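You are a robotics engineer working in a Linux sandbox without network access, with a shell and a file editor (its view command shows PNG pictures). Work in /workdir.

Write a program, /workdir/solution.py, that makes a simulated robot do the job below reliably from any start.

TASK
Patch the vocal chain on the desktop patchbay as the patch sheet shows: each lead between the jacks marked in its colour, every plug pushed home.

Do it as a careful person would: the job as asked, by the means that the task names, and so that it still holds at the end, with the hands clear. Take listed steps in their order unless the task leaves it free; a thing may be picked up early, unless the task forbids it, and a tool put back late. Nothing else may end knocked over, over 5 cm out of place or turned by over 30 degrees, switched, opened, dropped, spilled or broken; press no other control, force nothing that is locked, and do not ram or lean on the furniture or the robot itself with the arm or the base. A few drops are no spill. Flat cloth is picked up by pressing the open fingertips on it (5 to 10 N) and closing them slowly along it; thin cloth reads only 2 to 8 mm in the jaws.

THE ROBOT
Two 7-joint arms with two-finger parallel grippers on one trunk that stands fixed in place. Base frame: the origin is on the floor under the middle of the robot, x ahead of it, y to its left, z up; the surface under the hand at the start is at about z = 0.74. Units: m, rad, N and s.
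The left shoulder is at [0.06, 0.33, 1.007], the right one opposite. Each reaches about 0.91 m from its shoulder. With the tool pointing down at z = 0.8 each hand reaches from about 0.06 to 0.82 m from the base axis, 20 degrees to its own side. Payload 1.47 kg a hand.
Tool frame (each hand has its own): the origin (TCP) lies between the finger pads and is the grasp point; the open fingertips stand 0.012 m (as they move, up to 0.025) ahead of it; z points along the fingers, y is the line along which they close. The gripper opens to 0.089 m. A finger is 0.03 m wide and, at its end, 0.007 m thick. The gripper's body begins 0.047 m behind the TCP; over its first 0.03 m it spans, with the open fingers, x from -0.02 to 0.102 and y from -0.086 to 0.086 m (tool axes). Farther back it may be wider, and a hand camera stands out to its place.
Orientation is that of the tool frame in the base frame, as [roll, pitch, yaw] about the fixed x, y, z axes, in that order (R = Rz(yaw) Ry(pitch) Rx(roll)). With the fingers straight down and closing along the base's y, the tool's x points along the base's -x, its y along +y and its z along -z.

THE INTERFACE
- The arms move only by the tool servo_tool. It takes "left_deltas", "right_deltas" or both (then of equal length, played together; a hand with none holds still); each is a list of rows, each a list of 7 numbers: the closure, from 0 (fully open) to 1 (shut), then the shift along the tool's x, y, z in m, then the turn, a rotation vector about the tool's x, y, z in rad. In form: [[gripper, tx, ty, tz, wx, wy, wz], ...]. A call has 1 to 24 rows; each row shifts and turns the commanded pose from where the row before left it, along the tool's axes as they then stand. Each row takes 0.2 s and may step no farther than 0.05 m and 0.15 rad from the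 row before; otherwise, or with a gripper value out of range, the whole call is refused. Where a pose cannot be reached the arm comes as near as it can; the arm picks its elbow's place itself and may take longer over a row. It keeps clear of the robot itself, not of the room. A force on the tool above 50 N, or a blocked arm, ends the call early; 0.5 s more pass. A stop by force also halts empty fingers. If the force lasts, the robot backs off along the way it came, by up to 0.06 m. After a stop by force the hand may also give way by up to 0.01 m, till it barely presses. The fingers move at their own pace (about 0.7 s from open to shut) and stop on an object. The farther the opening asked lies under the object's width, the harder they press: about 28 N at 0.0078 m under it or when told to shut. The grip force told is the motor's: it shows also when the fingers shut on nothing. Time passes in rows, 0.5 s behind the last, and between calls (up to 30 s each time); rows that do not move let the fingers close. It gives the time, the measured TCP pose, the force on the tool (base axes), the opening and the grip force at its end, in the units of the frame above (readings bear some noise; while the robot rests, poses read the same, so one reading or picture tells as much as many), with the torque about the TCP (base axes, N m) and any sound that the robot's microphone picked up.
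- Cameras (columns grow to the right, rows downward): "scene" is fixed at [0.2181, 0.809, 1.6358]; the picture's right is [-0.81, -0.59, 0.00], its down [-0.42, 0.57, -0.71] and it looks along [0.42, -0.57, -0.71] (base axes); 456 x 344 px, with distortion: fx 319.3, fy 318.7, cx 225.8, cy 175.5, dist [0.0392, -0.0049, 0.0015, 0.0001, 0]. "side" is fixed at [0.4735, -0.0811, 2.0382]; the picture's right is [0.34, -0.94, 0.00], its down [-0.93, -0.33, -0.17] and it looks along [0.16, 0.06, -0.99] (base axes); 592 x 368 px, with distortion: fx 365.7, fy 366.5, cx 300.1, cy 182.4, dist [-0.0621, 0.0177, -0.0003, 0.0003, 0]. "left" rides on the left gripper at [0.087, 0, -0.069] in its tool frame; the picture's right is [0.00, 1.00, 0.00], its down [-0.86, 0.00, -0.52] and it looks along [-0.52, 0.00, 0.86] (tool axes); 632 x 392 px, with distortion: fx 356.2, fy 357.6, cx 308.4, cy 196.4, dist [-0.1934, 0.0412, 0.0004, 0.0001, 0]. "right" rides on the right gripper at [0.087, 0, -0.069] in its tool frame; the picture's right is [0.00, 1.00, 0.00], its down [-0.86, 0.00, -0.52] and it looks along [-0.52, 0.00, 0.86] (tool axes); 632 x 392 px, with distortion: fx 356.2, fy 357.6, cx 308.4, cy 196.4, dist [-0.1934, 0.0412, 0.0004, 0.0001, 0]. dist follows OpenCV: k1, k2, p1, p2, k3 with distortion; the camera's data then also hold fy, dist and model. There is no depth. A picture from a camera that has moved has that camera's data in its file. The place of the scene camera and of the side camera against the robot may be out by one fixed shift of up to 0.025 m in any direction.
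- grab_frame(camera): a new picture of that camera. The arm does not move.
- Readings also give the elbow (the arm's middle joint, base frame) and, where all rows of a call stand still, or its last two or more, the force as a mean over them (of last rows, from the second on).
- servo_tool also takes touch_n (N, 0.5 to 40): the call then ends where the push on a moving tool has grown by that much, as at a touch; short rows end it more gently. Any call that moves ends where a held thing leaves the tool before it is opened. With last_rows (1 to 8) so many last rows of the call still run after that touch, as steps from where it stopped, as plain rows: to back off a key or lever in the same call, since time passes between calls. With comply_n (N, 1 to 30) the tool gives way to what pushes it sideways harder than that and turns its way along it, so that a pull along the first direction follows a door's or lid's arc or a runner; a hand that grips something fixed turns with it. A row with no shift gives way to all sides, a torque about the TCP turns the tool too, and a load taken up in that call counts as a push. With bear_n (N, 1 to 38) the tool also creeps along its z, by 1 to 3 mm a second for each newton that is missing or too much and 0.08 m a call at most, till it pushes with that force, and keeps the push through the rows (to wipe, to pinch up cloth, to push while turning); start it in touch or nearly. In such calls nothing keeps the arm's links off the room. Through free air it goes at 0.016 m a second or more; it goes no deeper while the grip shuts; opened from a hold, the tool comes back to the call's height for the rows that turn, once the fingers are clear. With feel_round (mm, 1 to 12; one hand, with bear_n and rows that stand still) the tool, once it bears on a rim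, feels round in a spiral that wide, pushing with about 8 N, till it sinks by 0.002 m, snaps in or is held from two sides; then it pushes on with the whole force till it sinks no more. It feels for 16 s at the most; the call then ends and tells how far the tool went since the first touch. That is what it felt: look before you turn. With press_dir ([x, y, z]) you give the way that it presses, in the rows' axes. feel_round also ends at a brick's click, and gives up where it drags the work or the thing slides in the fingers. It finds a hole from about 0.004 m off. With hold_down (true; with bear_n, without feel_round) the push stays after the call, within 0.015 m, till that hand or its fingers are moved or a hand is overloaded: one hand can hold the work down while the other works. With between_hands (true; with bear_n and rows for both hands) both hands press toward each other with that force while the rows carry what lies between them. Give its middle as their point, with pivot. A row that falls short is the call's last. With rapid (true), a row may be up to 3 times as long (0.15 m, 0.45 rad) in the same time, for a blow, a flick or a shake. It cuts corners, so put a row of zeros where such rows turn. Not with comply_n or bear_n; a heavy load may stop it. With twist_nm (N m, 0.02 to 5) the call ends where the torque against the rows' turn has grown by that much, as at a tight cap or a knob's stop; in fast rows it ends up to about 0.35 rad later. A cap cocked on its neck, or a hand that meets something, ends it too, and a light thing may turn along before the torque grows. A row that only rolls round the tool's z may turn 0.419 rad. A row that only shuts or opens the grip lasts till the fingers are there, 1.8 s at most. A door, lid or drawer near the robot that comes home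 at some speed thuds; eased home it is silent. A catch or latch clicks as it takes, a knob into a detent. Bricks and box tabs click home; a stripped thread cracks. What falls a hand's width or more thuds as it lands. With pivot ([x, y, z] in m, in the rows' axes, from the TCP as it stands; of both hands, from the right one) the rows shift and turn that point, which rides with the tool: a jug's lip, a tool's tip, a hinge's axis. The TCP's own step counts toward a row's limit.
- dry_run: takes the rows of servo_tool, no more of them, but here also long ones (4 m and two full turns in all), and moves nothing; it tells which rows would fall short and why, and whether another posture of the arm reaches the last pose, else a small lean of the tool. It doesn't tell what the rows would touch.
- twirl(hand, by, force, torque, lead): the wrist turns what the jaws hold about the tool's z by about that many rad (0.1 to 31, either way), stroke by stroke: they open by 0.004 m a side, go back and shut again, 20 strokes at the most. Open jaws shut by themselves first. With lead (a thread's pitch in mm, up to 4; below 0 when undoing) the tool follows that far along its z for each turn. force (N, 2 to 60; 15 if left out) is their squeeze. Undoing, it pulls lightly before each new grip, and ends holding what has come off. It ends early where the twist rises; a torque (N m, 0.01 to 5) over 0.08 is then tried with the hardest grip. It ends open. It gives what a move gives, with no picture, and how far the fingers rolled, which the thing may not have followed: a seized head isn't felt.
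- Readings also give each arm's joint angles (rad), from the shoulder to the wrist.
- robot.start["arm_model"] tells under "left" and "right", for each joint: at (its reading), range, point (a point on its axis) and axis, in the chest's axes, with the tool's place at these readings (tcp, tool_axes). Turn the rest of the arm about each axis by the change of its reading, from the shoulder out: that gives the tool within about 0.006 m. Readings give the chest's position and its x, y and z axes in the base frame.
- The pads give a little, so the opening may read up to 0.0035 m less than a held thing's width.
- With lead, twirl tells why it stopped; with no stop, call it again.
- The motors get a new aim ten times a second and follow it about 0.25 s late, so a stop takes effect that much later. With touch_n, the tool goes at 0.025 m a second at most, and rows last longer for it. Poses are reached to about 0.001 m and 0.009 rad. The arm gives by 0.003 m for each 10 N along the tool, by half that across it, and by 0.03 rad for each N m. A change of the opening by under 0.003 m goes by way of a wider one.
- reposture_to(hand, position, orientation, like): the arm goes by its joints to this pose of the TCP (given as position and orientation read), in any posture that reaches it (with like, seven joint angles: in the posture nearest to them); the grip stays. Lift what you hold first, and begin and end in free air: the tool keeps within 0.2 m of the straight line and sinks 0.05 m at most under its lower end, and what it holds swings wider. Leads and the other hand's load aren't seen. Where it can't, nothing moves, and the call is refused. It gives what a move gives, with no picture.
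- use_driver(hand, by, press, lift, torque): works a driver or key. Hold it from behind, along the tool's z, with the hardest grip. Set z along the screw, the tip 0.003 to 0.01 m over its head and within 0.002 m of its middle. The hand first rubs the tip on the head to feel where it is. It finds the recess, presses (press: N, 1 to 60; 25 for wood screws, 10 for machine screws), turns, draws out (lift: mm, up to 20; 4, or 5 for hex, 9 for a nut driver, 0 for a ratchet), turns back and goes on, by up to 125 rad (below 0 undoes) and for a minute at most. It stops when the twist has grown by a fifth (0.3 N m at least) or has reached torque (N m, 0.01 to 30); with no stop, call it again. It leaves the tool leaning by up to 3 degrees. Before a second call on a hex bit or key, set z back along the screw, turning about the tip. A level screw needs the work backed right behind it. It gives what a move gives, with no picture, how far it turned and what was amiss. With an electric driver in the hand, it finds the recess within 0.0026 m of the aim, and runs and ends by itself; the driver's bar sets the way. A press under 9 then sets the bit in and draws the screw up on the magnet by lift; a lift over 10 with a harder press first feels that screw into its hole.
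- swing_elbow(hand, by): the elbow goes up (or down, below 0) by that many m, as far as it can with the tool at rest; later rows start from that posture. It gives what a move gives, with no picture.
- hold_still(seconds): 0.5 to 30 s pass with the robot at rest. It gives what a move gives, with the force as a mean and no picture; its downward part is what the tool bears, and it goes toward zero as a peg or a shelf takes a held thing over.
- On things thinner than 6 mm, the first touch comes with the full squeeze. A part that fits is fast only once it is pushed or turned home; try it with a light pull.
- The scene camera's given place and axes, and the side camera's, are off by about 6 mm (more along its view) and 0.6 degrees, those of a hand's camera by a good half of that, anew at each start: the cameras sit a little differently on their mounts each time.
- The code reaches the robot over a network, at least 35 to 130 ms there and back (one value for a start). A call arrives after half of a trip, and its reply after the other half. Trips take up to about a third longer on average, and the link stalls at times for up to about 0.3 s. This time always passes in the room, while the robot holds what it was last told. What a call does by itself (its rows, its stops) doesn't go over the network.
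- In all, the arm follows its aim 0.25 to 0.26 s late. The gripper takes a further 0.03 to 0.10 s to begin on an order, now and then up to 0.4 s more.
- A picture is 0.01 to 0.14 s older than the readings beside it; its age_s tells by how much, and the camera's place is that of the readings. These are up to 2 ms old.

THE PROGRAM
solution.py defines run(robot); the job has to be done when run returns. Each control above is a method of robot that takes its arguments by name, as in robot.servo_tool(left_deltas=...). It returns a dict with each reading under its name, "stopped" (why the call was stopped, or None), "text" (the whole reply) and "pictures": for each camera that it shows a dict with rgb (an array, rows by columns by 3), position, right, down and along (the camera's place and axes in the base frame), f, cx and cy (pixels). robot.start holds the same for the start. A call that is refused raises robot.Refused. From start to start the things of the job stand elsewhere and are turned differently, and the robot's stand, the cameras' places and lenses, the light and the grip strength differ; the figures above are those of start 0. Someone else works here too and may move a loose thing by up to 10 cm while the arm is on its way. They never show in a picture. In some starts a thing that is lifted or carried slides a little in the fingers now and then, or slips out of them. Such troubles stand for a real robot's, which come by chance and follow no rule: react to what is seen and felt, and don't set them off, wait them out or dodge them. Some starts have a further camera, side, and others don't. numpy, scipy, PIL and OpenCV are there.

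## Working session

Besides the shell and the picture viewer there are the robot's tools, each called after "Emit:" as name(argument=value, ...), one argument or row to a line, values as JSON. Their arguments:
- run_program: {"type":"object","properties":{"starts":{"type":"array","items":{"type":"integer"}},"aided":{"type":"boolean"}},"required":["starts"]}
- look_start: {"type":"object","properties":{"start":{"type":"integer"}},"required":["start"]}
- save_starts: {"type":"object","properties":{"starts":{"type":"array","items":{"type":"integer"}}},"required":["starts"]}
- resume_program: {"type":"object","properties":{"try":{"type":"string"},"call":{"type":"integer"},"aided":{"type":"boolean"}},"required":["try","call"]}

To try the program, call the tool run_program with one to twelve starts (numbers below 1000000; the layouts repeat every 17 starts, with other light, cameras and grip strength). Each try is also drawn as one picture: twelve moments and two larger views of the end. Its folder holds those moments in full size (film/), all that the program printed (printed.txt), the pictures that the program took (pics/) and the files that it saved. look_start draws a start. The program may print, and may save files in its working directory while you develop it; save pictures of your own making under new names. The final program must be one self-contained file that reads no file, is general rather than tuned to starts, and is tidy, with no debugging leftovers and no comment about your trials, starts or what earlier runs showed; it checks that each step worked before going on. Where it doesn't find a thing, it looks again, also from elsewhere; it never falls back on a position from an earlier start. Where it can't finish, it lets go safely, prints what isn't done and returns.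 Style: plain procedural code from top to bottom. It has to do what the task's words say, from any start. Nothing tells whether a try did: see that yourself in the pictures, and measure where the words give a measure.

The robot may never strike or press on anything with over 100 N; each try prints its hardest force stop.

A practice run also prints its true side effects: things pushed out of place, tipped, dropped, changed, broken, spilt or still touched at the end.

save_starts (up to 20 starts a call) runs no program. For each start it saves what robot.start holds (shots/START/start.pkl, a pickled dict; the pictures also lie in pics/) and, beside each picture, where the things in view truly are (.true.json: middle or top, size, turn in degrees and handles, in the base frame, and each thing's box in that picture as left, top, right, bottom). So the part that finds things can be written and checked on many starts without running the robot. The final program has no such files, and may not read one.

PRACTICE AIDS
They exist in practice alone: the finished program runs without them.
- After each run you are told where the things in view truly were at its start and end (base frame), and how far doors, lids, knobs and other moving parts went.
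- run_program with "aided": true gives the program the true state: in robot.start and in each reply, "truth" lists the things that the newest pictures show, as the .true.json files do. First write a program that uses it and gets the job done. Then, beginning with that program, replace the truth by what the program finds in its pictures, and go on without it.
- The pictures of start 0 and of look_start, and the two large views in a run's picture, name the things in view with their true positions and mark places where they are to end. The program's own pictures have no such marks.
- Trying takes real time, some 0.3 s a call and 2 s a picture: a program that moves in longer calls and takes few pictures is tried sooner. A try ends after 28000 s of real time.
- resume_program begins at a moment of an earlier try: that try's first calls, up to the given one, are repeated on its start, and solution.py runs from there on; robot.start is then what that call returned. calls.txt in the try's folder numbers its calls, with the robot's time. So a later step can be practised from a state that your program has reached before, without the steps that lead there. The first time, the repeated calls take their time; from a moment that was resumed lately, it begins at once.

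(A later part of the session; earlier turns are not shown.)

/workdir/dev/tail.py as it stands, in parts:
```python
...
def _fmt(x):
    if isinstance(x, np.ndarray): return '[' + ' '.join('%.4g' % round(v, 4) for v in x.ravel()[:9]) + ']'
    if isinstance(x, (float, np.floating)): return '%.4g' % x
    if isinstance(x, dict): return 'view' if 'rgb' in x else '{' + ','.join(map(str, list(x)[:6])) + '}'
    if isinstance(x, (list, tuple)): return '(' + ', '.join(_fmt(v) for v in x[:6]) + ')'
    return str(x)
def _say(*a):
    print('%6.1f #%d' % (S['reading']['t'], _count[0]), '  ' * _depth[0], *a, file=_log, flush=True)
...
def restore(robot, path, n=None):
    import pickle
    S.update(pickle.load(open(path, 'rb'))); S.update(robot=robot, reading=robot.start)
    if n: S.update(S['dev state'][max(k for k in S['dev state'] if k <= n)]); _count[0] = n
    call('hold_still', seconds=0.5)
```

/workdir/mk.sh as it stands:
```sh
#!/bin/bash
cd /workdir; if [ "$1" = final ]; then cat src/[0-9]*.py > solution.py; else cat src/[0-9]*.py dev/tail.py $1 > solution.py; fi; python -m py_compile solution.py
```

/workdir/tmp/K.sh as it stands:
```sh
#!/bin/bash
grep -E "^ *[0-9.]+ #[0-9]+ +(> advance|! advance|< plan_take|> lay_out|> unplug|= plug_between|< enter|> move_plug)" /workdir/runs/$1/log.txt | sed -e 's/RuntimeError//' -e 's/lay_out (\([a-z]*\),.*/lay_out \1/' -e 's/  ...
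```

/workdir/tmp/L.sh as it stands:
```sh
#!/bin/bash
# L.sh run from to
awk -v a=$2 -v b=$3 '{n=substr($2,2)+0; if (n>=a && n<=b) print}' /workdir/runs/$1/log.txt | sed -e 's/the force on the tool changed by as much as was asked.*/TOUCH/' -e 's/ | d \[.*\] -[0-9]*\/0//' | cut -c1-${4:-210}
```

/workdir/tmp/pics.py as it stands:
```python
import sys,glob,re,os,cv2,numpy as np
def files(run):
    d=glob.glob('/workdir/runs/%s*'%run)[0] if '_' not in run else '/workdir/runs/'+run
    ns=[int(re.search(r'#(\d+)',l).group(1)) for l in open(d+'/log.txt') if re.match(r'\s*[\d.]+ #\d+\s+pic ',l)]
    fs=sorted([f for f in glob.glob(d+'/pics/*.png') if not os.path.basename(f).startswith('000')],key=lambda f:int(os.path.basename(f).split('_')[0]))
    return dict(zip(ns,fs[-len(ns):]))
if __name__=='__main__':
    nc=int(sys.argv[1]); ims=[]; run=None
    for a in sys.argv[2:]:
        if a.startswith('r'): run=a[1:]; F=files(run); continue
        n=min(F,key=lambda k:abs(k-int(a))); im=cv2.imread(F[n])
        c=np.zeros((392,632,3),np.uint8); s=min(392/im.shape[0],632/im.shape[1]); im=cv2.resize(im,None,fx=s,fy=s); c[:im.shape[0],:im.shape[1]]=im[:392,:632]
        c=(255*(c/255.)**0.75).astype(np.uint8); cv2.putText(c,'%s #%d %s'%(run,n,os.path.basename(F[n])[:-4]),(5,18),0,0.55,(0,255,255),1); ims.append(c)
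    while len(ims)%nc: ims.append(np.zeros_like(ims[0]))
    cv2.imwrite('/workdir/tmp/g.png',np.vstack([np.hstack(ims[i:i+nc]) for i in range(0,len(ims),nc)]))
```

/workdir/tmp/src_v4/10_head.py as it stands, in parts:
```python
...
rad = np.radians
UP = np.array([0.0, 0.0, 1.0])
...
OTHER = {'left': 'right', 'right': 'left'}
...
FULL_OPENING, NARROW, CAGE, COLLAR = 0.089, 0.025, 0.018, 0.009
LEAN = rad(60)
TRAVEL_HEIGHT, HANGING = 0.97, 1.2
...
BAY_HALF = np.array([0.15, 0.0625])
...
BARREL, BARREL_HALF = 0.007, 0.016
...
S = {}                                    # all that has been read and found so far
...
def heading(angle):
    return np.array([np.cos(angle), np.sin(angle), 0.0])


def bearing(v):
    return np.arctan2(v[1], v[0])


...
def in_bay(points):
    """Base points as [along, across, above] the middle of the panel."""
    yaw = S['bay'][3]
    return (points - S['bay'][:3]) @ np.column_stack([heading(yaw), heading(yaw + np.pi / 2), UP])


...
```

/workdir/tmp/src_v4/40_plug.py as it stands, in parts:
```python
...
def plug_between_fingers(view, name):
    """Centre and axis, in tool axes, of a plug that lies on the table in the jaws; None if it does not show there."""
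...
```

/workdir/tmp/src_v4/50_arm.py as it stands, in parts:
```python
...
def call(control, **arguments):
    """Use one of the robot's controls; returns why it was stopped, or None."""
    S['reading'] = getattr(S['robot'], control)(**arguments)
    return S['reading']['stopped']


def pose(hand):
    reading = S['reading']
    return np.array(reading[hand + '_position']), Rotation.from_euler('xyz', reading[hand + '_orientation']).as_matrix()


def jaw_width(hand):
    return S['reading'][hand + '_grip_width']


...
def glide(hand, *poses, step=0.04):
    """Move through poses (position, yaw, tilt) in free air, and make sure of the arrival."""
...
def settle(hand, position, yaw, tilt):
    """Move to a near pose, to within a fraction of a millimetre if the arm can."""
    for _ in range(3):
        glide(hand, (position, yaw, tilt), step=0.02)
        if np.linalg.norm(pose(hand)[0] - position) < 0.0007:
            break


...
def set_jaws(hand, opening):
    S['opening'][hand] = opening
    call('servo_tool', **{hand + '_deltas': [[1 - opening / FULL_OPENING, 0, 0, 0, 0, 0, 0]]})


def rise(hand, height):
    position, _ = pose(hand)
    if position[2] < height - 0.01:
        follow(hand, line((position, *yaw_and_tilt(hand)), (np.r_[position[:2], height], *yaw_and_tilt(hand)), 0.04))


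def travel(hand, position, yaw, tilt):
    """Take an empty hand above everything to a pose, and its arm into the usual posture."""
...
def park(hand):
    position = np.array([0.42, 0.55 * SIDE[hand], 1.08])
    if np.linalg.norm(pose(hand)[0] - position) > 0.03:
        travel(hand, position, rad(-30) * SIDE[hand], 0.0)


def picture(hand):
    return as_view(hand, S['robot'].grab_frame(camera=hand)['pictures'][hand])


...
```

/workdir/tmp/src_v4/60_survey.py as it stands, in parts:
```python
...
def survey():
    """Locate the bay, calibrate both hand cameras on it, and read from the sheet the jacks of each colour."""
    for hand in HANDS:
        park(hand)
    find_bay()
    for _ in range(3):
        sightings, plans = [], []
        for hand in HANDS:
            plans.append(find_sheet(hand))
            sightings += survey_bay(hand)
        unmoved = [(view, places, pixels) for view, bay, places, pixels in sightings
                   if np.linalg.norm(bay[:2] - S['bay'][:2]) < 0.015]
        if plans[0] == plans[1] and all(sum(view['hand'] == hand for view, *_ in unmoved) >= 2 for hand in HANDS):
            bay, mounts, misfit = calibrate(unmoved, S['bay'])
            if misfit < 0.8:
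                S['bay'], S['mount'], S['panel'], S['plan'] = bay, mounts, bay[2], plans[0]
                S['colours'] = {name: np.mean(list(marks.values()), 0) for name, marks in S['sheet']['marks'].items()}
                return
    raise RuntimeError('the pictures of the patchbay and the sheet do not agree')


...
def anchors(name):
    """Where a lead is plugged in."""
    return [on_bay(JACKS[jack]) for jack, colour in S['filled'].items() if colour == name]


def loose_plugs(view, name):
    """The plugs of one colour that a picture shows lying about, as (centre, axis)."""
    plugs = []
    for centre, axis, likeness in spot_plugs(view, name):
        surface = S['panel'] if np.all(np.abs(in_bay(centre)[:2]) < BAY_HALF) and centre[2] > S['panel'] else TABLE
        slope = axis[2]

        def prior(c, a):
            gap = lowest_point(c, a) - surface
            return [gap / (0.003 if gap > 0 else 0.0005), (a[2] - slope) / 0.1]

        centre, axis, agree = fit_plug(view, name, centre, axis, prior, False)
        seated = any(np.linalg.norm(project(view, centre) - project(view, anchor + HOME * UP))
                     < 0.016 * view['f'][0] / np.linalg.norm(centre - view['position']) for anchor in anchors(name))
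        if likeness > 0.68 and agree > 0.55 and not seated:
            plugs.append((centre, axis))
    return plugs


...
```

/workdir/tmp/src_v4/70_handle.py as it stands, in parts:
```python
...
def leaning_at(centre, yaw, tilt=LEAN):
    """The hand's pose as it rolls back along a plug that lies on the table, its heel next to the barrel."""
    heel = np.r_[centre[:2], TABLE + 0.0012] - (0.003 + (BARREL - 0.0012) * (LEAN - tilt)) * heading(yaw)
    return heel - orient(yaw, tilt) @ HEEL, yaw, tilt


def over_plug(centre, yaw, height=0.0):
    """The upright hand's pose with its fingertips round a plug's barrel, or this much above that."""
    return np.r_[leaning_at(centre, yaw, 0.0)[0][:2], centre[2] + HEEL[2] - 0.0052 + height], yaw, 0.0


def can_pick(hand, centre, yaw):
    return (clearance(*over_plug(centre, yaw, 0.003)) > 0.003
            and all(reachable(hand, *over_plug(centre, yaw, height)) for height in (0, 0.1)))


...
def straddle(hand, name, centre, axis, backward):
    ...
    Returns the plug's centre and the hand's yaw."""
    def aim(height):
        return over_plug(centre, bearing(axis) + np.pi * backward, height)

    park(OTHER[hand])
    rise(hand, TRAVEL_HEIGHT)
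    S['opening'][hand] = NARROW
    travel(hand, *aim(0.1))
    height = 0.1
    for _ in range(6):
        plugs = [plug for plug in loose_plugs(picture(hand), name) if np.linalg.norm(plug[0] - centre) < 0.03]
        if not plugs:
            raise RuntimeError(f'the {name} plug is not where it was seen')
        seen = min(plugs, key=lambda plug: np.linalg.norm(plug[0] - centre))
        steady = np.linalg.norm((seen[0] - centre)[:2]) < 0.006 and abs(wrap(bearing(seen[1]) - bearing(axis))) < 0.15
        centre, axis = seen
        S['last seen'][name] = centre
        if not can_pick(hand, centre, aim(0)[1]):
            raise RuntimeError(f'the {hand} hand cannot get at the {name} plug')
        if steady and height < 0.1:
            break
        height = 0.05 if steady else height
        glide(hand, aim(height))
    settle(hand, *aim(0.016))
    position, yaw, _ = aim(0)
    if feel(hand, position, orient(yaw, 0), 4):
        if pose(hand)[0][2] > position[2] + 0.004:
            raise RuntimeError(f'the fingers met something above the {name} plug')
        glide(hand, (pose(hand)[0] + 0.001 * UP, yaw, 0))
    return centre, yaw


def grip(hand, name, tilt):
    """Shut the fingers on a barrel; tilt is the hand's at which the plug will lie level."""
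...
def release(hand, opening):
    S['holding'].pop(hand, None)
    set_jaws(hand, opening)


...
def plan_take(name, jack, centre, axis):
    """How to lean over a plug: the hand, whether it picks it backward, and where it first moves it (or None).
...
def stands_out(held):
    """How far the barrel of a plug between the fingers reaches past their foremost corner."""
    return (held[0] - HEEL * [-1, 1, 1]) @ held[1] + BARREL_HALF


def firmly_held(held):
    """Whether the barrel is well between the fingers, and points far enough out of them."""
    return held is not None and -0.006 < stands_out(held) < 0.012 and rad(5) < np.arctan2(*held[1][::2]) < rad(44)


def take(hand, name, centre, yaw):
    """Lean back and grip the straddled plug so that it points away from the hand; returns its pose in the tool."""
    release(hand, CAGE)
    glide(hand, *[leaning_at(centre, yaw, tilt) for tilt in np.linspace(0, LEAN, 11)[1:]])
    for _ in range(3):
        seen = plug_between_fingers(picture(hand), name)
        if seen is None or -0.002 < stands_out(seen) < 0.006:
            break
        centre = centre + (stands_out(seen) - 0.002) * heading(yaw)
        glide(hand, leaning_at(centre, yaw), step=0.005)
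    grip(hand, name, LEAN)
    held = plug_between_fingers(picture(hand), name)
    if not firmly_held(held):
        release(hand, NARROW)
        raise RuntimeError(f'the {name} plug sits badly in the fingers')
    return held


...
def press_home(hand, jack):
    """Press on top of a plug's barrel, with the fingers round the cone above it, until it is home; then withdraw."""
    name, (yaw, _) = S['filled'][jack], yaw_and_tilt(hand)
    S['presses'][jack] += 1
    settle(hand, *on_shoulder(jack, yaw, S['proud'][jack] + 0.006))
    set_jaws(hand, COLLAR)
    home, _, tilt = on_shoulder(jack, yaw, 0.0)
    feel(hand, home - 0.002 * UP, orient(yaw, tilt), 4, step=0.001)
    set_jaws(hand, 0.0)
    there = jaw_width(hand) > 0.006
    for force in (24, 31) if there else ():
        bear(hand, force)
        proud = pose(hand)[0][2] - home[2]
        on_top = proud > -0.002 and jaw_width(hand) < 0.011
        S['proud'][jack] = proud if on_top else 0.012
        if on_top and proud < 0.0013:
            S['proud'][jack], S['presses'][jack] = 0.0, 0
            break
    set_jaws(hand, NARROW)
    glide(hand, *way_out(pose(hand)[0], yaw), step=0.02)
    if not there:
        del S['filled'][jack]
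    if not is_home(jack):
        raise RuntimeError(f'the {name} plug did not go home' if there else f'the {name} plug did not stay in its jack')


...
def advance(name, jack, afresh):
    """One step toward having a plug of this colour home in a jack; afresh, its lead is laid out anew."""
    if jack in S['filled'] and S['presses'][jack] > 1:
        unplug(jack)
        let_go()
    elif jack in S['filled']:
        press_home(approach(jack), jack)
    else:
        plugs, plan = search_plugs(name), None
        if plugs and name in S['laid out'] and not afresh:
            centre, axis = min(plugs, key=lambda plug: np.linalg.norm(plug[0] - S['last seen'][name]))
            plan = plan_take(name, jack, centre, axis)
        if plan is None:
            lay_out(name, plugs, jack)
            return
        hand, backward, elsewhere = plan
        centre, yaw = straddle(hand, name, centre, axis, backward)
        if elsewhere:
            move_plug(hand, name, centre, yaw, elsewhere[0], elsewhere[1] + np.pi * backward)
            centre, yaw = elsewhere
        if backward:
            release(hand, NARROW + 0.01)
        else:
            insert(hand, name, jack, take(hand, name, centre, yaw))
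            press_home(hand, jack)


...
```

View /workdir/tmp/g.png

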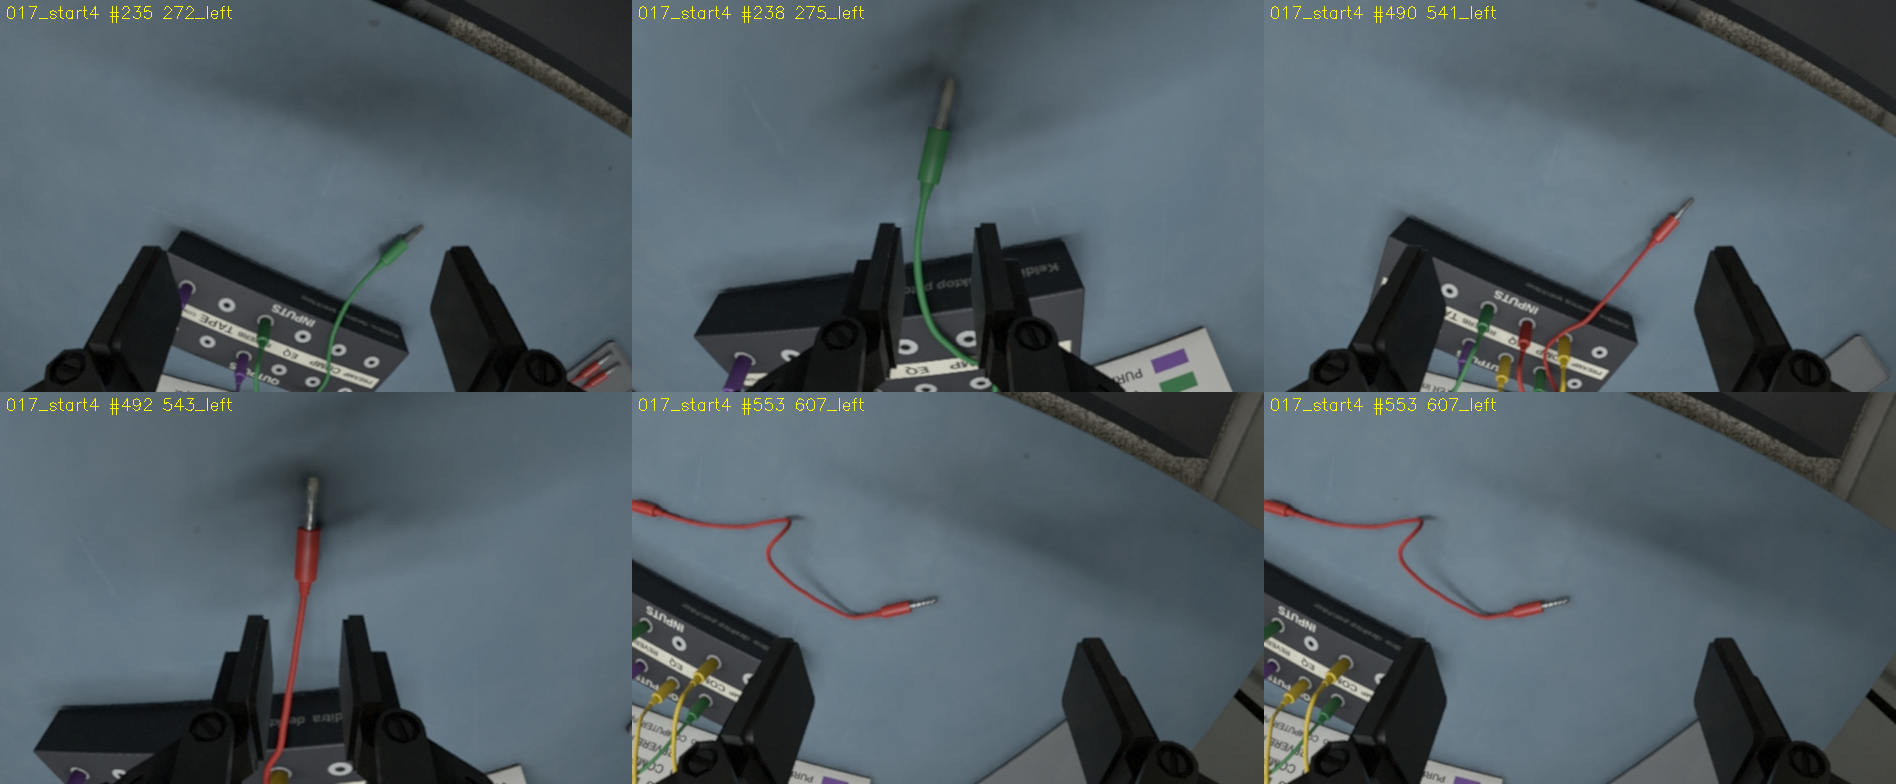

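```bash
cd /workdir && tmp/L.sh 017_start4 596 599 250 | grep -v "servo\|repos"; tmp/L.sh 017_start4 642 668 220 | grep -v "repos" ;  python tmp/pics.py 3 r017_start4 599 621 643 645 651 668
```

```text
 879.6 #596  > advance (red, (output, 1), False)
 879.6 #596    > search_plugs (red)
 882.7 #599      pic right r [0.46 -0.238 0.747] 162/90 | r [0.545 -0.018 0.8] 141/1
 882.7 #599      = bay_in_place () -> True
 882.7 #599      = loose_plugs (red) -> (([0.5061 -0.0777 0.7506], [-0.9195 0.3524 -0.1739]))
 882.7 #599    < search_plugs (([0.5061 -0.0777 0.7506], [-0.9195 0.3524 -0.1739])) cpu 0.4
 882.7 #599    > plan_take (red, (output, 1), [0.5061 -0.0777 0.7506], [-0.9195 0.3524 -0.1739])
 882.7 #599    > lay_out (red, (([0.5061 -0.0777 0.7506], [-0.9195 0.3524 -0.1739])), (output, 1))
 882.7 #599      > unplug ((input, 3))
 882.7 #599        > approach ((input, 3))
 960.0 #642      . servo r 20  [0.447 -0.0054 0.9125] [172 -30] F [0.2, 0.1, -0.6] w 0.0139 q [0.4 0 0.4 2.3 -0.7 0.7 -1.6]  
 960.0 #643      pic right r [0.351 -0.127 0.747] 137/86 | r [0.467 -0.008 0.888] 126/2 intool [-0.0056 0.0003 0.0313]
 960.0 #643      = bay_in_place () -> True
 960.0 #643      = plug_after_sliding (red, ([-0.0095 0.0002 0.0223], [0.4986 0.0146 0.8667]), True) -> ([-0.0095 0.0002 0.0223], [0.4986 0.0146 0.8667])
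 962.2 #644      . servo r 7  [0.5259 -0.016 0.8701] [172 -30] F [0.2, -1.1, -0.3] w 0.0139 q [0.3 0.3 0.3 2.1 -0.9 0.6 -1.6]  
 962.2 #645      pic right r [0.352 -0.128 0.747] 110/90 | r [0.546 -0.019 0.846] 126/2 intool [-0.0053 0.0003 0.0312]
 962.2 #645      = bay_in_place () -> True
 962.2 #645      = plug_after_sliding (red, ([-0.0095 0.0002 0.0223], [0.4986 0.0146 0.8667]), False) -> ([-0.0095 0.0002 0.0223], [0.4986 0.0146 0.8667])
 962.2 #645      > enter (right, red, (input, 3), ([-0.0095 0.0002 0.0223], [0.4986 0.0146 0.8667]), -3.282)
 963.2 #646        . servo r 1  [0.5257 -0.0169 0.858] [172 -30] F [-0.2, -0.6, 0.4] w 0.0139 q [0.3 0.3 0.3 2.1 -1 0.6 -1.6]  
 964.0 #647        . servo r 1  [0.5259 -0.0155 0.8581] [172 -30] F [-0.1, 0.1, 0.0] w 0.0139 q [0.3 0.3 0.3 2.1 -1 0.6 -1.6]  
 964.8 #648        . servo r 1  [0.5245 -0.0164 0.8576] [172 -30] F [0.5, -0.3, 0.9] w 0.0139 q [0.3 0.3 0.3 2.1 -1 0.6 -1.5]  
 968.1 #649        . servo r 14 {'touch_n': 9} [0.5266 -0.0158 0.845] [172 -30] F [-2.4, 0.5, 3.0] w 0.0139 q [0.3 0.3 0.3 2.1 -1 0.6 -1.5]  
 970.4 #650        . servo r 7 {'touch_n': 12} [0.5275 -0.0155 0.8424] [172 -31] F [0.5, 2.0, 0.7] w 0.0139 q [0.4 0.3 0.3 2.1 -1 0.5 -1.5] stopped in row 7 (right hand): TOUCH
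 970.4 #651        pic right r [0.352 -0.128 0.747] 110/90 | r [0.547 -0.018 0.819] 126/5 intool [-0.0047 0.0006 0.0303]
 970.4 #651        = plug_after_sliding (red, ([-0.0095 0.0002 0.0223], [0.4986 0.0146 0.8667]), False) -> ([-0.0095 0.0002 0.0223], [0.4986 0.0146 0.8667])
 970.4 #651      < enter 0.01134 cpu 0.1
 971.5 #652      . servo r 1  [0.5271 -0.0166 0.8425] [172 -30] F [0.4, -0.5, -0.4] w 0.0249 q [0.4 0.3 0.3 2.1 -1 0.6 -1.5]  
 972.9 #653      . servo r 4  [0.5364 -0.0153 0.8754] [172 -10] F [0.3, -0.5, -1.1] w 0.0249 q [0.2 0.4 0.5 1.9 -0.4 0.8 -2.1]  
 972.9 #653    > press_home (right, (input, 3))
 973.7 #654      . servo r 1  [0.5384 -0.0193 0.8746] [172 -10] F [-0.7, 1.3, -0.5] w 0.0249 q [0.2 0.4 0.5 1.9 -0.4 0.8 -2.1]  
 974.5 #655      . servo r 1  [0.5381 -0.0162 0.8746] [172 -10] F [-1.2, 0.3, -0.2] w 0.0249 q [0.2 0.4 0.5 1.9 -0.4 0.8 -2.1]  
 975.3 #656      . servo r 1  [0.5374 -0.018 0.8738] [172 -10] F [0.1, 1.8, -0.9] w 0.0249 q [0.2 0.4 0.5 1.9 -0.4 0.8 -2.1]  
 976.2 #657      . servo r 1  [0.5374 -0.0178 0.8739] [172 -10] F [-0.5, -0.2, 0.0] w 0.0097 q [0.2 0.4 0.5 1.9 -0.4 0.8 -2.1]  
 978.6 #658      . servo r 24 {'touch_n': 4} [0.537 -0.0166 0.8692] [173 -10] F [0.2, 0.3, 1.2] w 0.0097 q [0.2 0.4 0.5 1.9 -0.4 0.8 -2.1] stopped in row 9 (right hand): TOUCH
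 979.6 #659      . servo r 1  [0.5367 -0.0173 0.8696] [173 -10] F [-0.6, 1.1, 0.7] w 0.0081 q [0.2 0.4 0.5 1.9 -0.4 0.8 -2.1]  
 981.8 #660      . servo r 8 {'bear_n': 24} [0.5411 -0.015 0.8675] [172 -12] F [-1.3, -0.7, 23.4] w 0.0081 q [0.2 0.4 0.5 1.9 -0.5 0.8 -2.1]  chest axes: [[1.0, 0.0, 0.0005], [0.0, 1.0, 0.0], [-0.0005, 0.0, 1.0]]
 984.0 #661      . servo r 8 {'bear_n': 31} [0.5401 -0.014 0.8646] [172 -13] F [-2.7, -0.4, 28.9] w 0.0081 q [0.2 0.4 0.5 1.9 -0.5 0.8 -2]  chest axes: [[1.0, 0.0, 0.0006], [0.0, 1.0, 0.0], [-0.0006, 0.0, 1.0]]
 986.3 #662      . servo r 1  [0.5371 -0.0147 0.8644] [172 -13] F [-1.3, 1.5, -1.7] w 0.0246 q [0.2 0.4 0.5 1.9 -0.5 0.8 -2]  
 989.1 #663      . servo r 11  [0.3887 0.0025 0.9562] [172 -24] F [0.1, 0.0, 0.2] w 0.0246 q [0.3 -0.1 0.6 2.3 -0.4 0.8 -1.8]  
 989.9 #664      . servo r 1  [0.3891 0.0056 0.9752] [173 -25] F [0.3, -0.1, 0.2] w 0.0246 q [0.3 -0.2 0.6 2.3 -0.4 0.8 -1.9]  
 989.9 #664    ! press_home RuntimeError('the red plug did not go home')
 989.9 #664  ! advance RuntimeError('the red plug did not go home')
 989.9 #664  > let_go ()
 989.9 #664  > find_bay ()
 995.0 #665    . servo r 23  [0.4178 -0.5506 1.078] [30 -0] F [0.9, -0.1, 0.7] w 0.0246 q [-0.4 -0.2 -0.2 1.9 -0 1.4 -1]  
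 999.8 #667    . servo l 2  [0.4287 -0.0013 1.039] [-180 -5] F [-0.3, 0.9, -0.1] w 0.089 q [0.5 0 0.2 1.8 -0.1 1.2 -2.4]  
```

View /workdir/tmp/g.png

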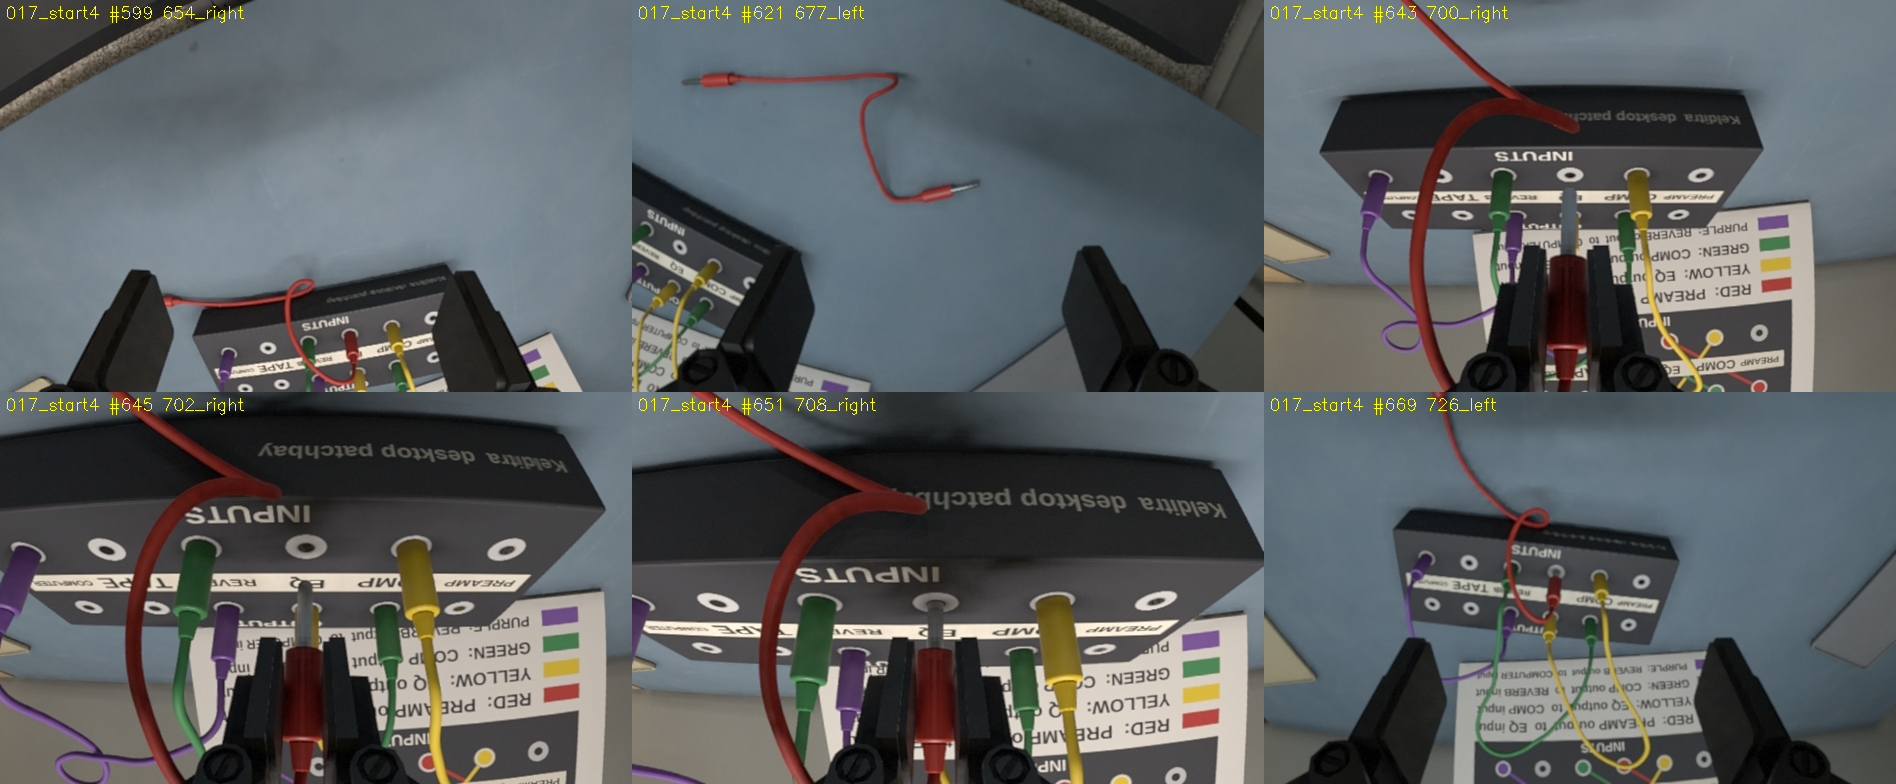

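```bash
cd /workdir && sed -n '112,118p' runs/017_start6/calls.txt | cut -c1-200; ls dev; cat > dev/x30.py <<'EOF'
def run(robot):
    restore(robot, '/workdir/runs/017_start6/state.pkl', 115) if False else None
    S.update(robot=robot, reading=robot.start, model=robot.start.get('arm_model'))
    def b(force, rows=None, **k):
        r = robot.servo_tool(right_deltas=rows or [[1,0,0,0,0,0,0]]*8, bear_n=force, comply_n=2, press_dir=(-UP @ pose('right')[1]).tolist(), **k)
        S['reading'] = r
        print(force, r['right_position'], r['right_ft_force'], r['right_wrist_torque'], r['right_grip_width'], r['text'].split('\n')[-1][:80], [k for k in r if 'hear' in k or 'sound' in k])
    b(31); b(37); b(37)
EOF
./mk.sh dev/x30.py
```

```text
112 159.8 s servo_tool
113 160.8 s servo_tool
114 163.0 s servo_tool
115 165.2 s servo_tool
116 167.2 s servo_tool
117 170.0 s servo_tool
118 171.6 s servo_tool
base.py
exp1.py
exp2.py
exp3.py
exp4.py
exp5.py
exp6.py
tail.py
x1.py
x2.py
x3.py
x4.py
```

Emit:
resume_program(
  try="017_start6",
  call=115,
)

```text
start 6: the program ran to its end; ended at 172 s after 3 calls; force stops 0; side effects: pb purple lead a is still touched; picture: runs/018_start6/film.png
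truly, at the start (base frame, m): green patch lead middle [0.801, 0.606, 0.747]; green patch plug middle [0.682, 0.644, 0.751], turned -98.0 degrees; green patch plug middle [0.676, 0.603, 0.751], turned -98.0 degrees; red patch lead middle [0.79, 0.525, 0.747]; red patch plug middle [0.67, 0.563, 0.751], turned -98.0 degrees; red patch plug middle [0.665, 0.522, 0.751], turned -98.0 degrees; purple patch lead middle [0.788, -0.464, 0.747]; purple patch plug middle [0.664, -0.478, 0.751], turned -74.0 degrees; purple patch plug middle [0.676, -0.517, 0.751], turned -74.0 degrees; yellow patch lead middle [0.81, -0.543, 0.747]; yellow patch plug middle [0.687, -0.557, 0.751], turned -74.0 degrees; yellow patch plug middle [0.698, -0.596, 0.751], turned -74.0 degrees; desktop patchbay middle [0.563, 0.052, 0.767], turned -91.0 degrees
truly, at the end (base frame, m): green patch lead middle [0.801, 0.606, 0.747]; green patch plug middle [0.682, 0.644, 0.751], turned -98.0 degrees; green patch plug middle [0.676, 0.603, 0.751], turned -98.0 degrees; red patch lead middle [0.79, 0.525, 0.747]; red patch plug middle [0.67, 0.563, 0.751], turned -98.0 degrees; red patch plug middle [0.665, 0.522, 0.751], turned -98.0 degrees; purple patch lead middle [0.521, -0.093, 0.811]; purple patch plug middle [0.529, -0.062, 0.802], turned -85.0 degrees; purple patch plug middle [0.377, -0.162, 0.748], turned 112.0 degrees; yellow patch lead middle [0.811, -0.543, 0.747]; yellow patch plug middle [0.687, -0.557, 0.751], turned -74.0 degrees; yellow patch plug middle [0.698, -0.596, 0.751], turned -74.0 degrees; desktop patchbay middle [0.563, 0.052, 0.767], turned -91.0 degrees; patch sheet middle [0.814, -0.013, 0.873], turned -71.0 degrees
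31 [0.5192, -0.0612, 0.8513] [-1.3, 1.1, 29.6] [-0.06, -0.19, -0.02] 0.0086 chest axes: [[1.0, 0.0, 0.0006], [0.0, 1.0, 0.0], [-0.0006, 0.0, 1.0]] []
37 [0.5182, -0.061, 0.8511] [-3.2, -1.2, 37.7] [-0.06, -0.29, -0.03] 0.0086 chest axes: [[1.0, 0.0, 0.0007], [0.0, 1.0, -0.0001], [-0.0007, 0.0001, 1.0]] []
37 [0.5169, -0.0609, 0.8505] [-0.8, 0.8, 34.1] [-0.03, -0.33, -0.04] 0.0086 chest axes: [[1.0, 0.0, 0.0006], [0.0, 1.0, -0.0001], [-0.0006, 0.0001, 1.0]] []
```

```bash
cd /workdir && ls runs | tail -4 && diff -r src tmp/src_v4 && cat > dev/x31.py <<'EOF'
def run(robot):
    S.update(robot=robot, reading=robot.start)
    def b(force, rows=None, **k):
        r = robot.servo_tool(right_deltas=rows or [[1,0,0,0,0,0,0]]*4, bear_n=force, press_dir=(-UP @ pose('right')[1]).tolist(), **k)
        S['reading'] = r
        print(force, r['right_position'], r['right_ft_force'], r['right_wrist_torque'], r['right_grip_width'], r['text'].split('\n')[-1][:30])
    R = pose('right')[1]
    for d in ((1.5,0),(1.5,0),(1.5,0),(-3,1.5),(0,1.5),(0,-4.5),(0,-1.5)):
        v = 0.0005*np.array([d[0], d[1], 0]) @ R
        print(d, end=' ')
        b(20, [[1, *map(float, v), 0, 0, 0]]*2 + [[1,0,0,0,0,0,0]]*3)
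EOF
./mk.sh dev/x31.py
```

```text
017_start4
017_start6
017_start8
018_start6
```

Emit:
resume_program(
  try="017_start6",
  call=115,
)

```text
start 6: the program ran to its end; ended at 176 s after 7 calls; force stops 0; side effects: pb purple lead a is still touched; picture: runs/019_start6/film.png
truly, at the start (base frame, m): green patch lead middle [0.801, 0.606, 0.747]; green patch plug middle [0.682, 0.644, 0.751], turned -98.0 degrees; green patch plug middle [0.676, 0.603, 0.751], turned -98.0 degrees; red patch lead middle [0.79, 0.525, 0.747]; red patch plug middle [0.67, 0.563, 0.751], turned -98.0 degrees; red patch plug middle [0.665, 0.522, 0.751], turned -98.0 degrees; purple patch lead middle [0.788, -0.464, 0.747]; purple patch plug middle [0.664, -0.478, 0.751], turned -74.0 degrees; purple patch plug middle [0.676, -0.517, 0.751], turned -74.0 degrees; yellow patch lead middle [0.81, -0.543, 0.747]; yellow patch plug middle [0.687, -0.557, 0.751], turned -74.0 degrees; yellow patch plug middle [0.698, -0.596, 0.751], turned -74.0 degrees; desktop patchbay middle [0.563, 0.052, 0.767], turned -91.0 degrees
truly, at the end (base frame, m): green patch lead middle [0.801, 0.606, 0.747]; green patch plug middle [0.682, 0.644, 0.751], turned -98.0 degrees; green patch plug middle [0.676, 0.603, 0.751], turned -98.0 degrees; red patch lead middle [0.79, 0.525, 0.747]; red patch plug middle [0.67, 0.563, 0.751], turned -98.0 degrees; red patch plug middle [0.665, 0.522, 0.751], turned -98.0 degrees; purple patch lead middle [0.522, -0.093, 0.811]; purple patch plug middle [0.53, -0.062, 0.802], turned -84.0 degrees; purple patch plug middle [0.377, -0.163, 0.748], turned 112.0 degrees; yellow patch lead middle [0.811, -0.543, 0.747]; yellow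 patch plug middle [0.687, -0.557, 0.751], turned -74.0 degrees; yellow patch plug middle [0.698, -0.596, 0.751], turned -74.0 degrees; desktop patchbay middle [0.563, 0.052, 0.767], turned -91.0 degrees; patch sheet middle [0.814, -0.013, 0.873], turned -71.0 degrees
(1.5, 0) 20 [0.5205, -0.0612, 0.8518] [-2.5, 0.6, 19.8] [0.02, -0.16, 0.04] 0.0086 chest axes: [[1.0, 0.0, 0.0004
(1.5, 0) 20 [0.5207, -0.0613, 0.8518] [-2.4, 1.2, 19.1] [-0.01, -0.13, 0.01] 0.0086 chest axes: [[1.0, 0.0, 0.0004
(1.5, 0) 20 [0.5213, -0.0614, 0.8519] [-4.8, 0.6, 19.7] [-0.04, 0.01, 0.01] 0.0086 chest axes: [[1.0, 0.0, 0.0005
(-3, 1.5) 20 [0.5204, -0.0615, 0.8519] [-0.9, 0.3, 19.6] [0.02, -0.15, 0.0] 0.0086 chest axes: [[1.0, 0.0, 0.0004
(0, 1.5) 20 [0.5204, -0.0612, 0.8519] [-0.1, -0.5, 19.3] [-0.06, -0.2, 0.01] 0.0086 chest axes: [[1.0, 0.0, 0.0003
(0, -4.5) 20 [0.5202, -0.0619, 0.8519] [0.1, 2.7, 18.5] [0.11, -0.17, -0.01] 0.0086 chest axes: [[1.0, 0.0, 0.0004
(0, -1.5) 20 [0.5199, -0.0624, 0.8519] [-1.8, 4.5, 21.3] [0.09, -0.15, 0.02] 0.0086 chest axes: [[1.0, 0.0, 0.0004
```

```bash
cd /workdir && python - <<'EOF'
import re
p='src/70_handle.py'; s=open(p).read()
def rep(a,b):
    global s
    assert s.count(a)==1,(s.count(a),a)
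    s=s.replace(a,b)
rep('''    def aim(height):
        return over_plug(centre, bearing(axis) + np.pi * backward, height)

    park(OTHER[hand])
    rise(hand, TRAVEL_HEIGHT)
    S['opening'][hand] = NARROW
    travel(hand, *aim(0.1))
    height = 0.1
''','''    yaw, height = bearing(axis) + np.pi * backward, 0.1
    park(OTHER[hand])
    rise(hand, TRAVEL_HEIGHT)
    S['opening'][hand] = NARROW
    travel(hand, *over_plug(centre, yaw, height))
''')
rep('''        if not can_pick(hand, centre, aim(0)[1]):
            raise RuntimeError(f'the {hand} hand cannot get at the {name} plug')
''','''        yaws = bearing(axis) + np.pi * backward + rad([0, 4, -4, 8, -8, 12, -12])
        yaw = next((yaw for yaw in yaws if can_pick(hand, centre, yaw)), None)
        if yaw is None:
            raise RuntimeError(f'the {hand} hand cannot get at the {name} plug')
''')
rep('''        glide(hand, aim(height))
    settle(hand, *aim(0.016))
    position, yaw, _ = aim(0)
''','''        glide(hand, over_plug(centre, yaw, height))
    settle(hand, *over_plug(centre, yaw, 0.016))
    position, _, _ = over_plug(centre, yaw)
''')
rep('''    for _ in range(3):
        seen = plug_between_fingers(picture(hand), name)
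        if seen is None or -0.002 < stands_out(seen) < 0.006:
            break
        centre = centre + (stands_out(seen) - 0.002) * heading(yaw)
        glide(hand, leaning_at(centre, yaw), step=0.005)
    grip(hand, name, LEAN)
    held = plug_between_fingers(picture(hand), name)
    if not firmly_held(held):
        release(hand, NARROW)
        raise RuntimeError(f'the {name} plug sits badly in the fingers')
    return held
''','''    seen = plug_between_fingers(picture(hand), name)
    for leeway in (0.008, 0.009, 0.012):
        if seen is not None and not -0.002 < stands_out(seen) < 0.006:
            centre = centre + (stands_out(seen) - 0.002) * heading(yaw)
            glide(hand, leaning_at(centre, yaw), step=0.005)
        grip(hand, name, LEAN)
        seen = plug_between_fingers(picture(hand), name)
        if firmly_held(seen) and stands_out(seen) < leeway:
            return seen
        release(hand, CAGE)
    raise RuntimeError(f'the {name} plug sits badly in the fingers')
''')
rep('''    there = jaw_width(hand) > 0.006
    for force in (24, 31) if there else ():
''','''    there, leeway = jaw_width(hand) > 0.006, 0.0013
    for force in (24, 31) if there else ():
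''')
rep('''        if on_top and proud < 0.0013:
            S['proud'][jack], S['presses'][jack] = 0.0, 0
            break
''','''        if on_top and proud < leeway:
            S['proud'][jack], S['presses'][jack] = 0.0, 0
            break
        if 'snap' in S['reading']['text']:
            leeway = 0.005
''')
rep('''            plan = plan_take(name, jack, centre, axis)
        if plan is None:
''','''            plan = plan_take(name, jack, centre, axis)
            if plan is None and anchors(name):
                S['last seen'][name] = centre
                raise RuntimeError(f'no hand can take the {name} plug where it seems to lie')
        if plan is None:
''')
open(p,'w').write(s)
p='src/60_survey.py'; s=open(p).read()
rep('''        if likeness > 0.68 and agree > 0.55 and not seated:
''','''        local = in_bay(centre + np.array([[-BARREL_HALF], [0], [BARREL_HALF]]) * axis)
        sunken = np.any(np.all(np.abs(local[:, :2]) < BAY_HALF, axis=1) & (local[:, 2] < -0.01))
        if likeness > 0.68 and agree > 0.55 and not seated and not sunken:
''')
open(p,'w').write(s)
EOF
grep -c "heard" runs/017_start6/log.txt; grep -rhoE "heard: [a-z ,]+" runs/01[4-7]*/log.txt | sort | uniq -c; cat tmp/lib.py | head -50
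```

```text
8
    110 heard: snap
import glob,pickle,json,time,sys,os
src=''.join(open(f).read() for f in sorted(glob.glob('/workdir/src/[0-9]*.py')))
exec(compile(src,'solution','exec'))
def load(fn):
    j=json.load(open(fn[:-4]+'.json')); j['rgb']=cv2.imread(fn[:-4]+'.png')[...,::-1].copy()
    return as_view('left' if 'left' in os.path.basename(fn) else 'right',j)
STARTS=[0,5,7,9,10,13,14,16]
def survey(s):
    L=pickle.load(open(f'/workdir/runs/007_start{s}/log.pkl','rb'))
    for l in L: l['view']=as_view(l['hand'],l['cam'])
    return L
def reset():
    S.update(mount={h:np.zeros(6) for h in HANDS},panel=0.794)
def use_sheet(hand,r):
    S.setdefault('white',{})[hand]=r['white']; S['sheet']=r
    S['colours']={n:np.mean(list(m.values()),0) for n,m in r['marks'].items()}
def draw_plug(im,v,c,a,k=1,col=(0,255,255)):
    o=camera_pose(v)[0]; sp=np.vstack([body_outline(a@unit(c-o)),pin_outline(a@unit(c+TIP*a-o))])[:,:3]
    for p in project(v,plug_points(v,c,a,sp)): cv2.circle(im,tuple(np.round(((p+0.5)*k-0.5)*8).astype(int)),8,col,-1,cv2.LINE_AA,3)
def show(v,k=1): return cv2.resize(np.ascontiguousarray((255*(v['rgb']/255)**0.75).astype(np.uint8)[...,::-1]),None,fx=k,fy=k,interpolation=cv2.INTER_CUBIC)
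```

```bash
cd /workdir && cat > dev/x32.py <<'EOF'
PATIENCE = 1600
_follow = follow
_drop = {'n': 0}
def follow(hand, path, **options):
    if hand in S['holding'] and not options and len(path) > 3 and max(p[0][2] for p in path) > 0.83:
        if 'rng' not in _drop:
            _drop['rng'] = np.random.default_rng(int(abs(S['robot'].start['left_position'][0] * 1e4 + S['robot'].start['right_position'][1] * 1e7)))
            _drop['at'] = set(_drop['rng'].choice(np.arange(1, 22), 2, replace=False))
        _drop['n'] += 1
        if _drop['n'] in _drop['at']:
            k = max(1, int(len(path) * _drop['rng'].uniform(0.3, 1.0)))
            _follow(hand, path[:k])
            _say('DROP', hand, S['holding'][hand][0], _fmt(pose(hand)[0]))
            print('test drop', S['holding'][hand][0], _fmt(pose(hand)[0]))
            set_jaws(hand, 0.03); call('hold_still', seconds=0.5); set_jaws(hand, 0.0)
            return 'the held thing left the tool'
    return _follow(hand, path, **options)
EOF
sed -i 's/(> advance|/(DROP|> advance|/' tmp/K.sh; ./mk.sh dev/x32.py
```

```text
(no output)
```

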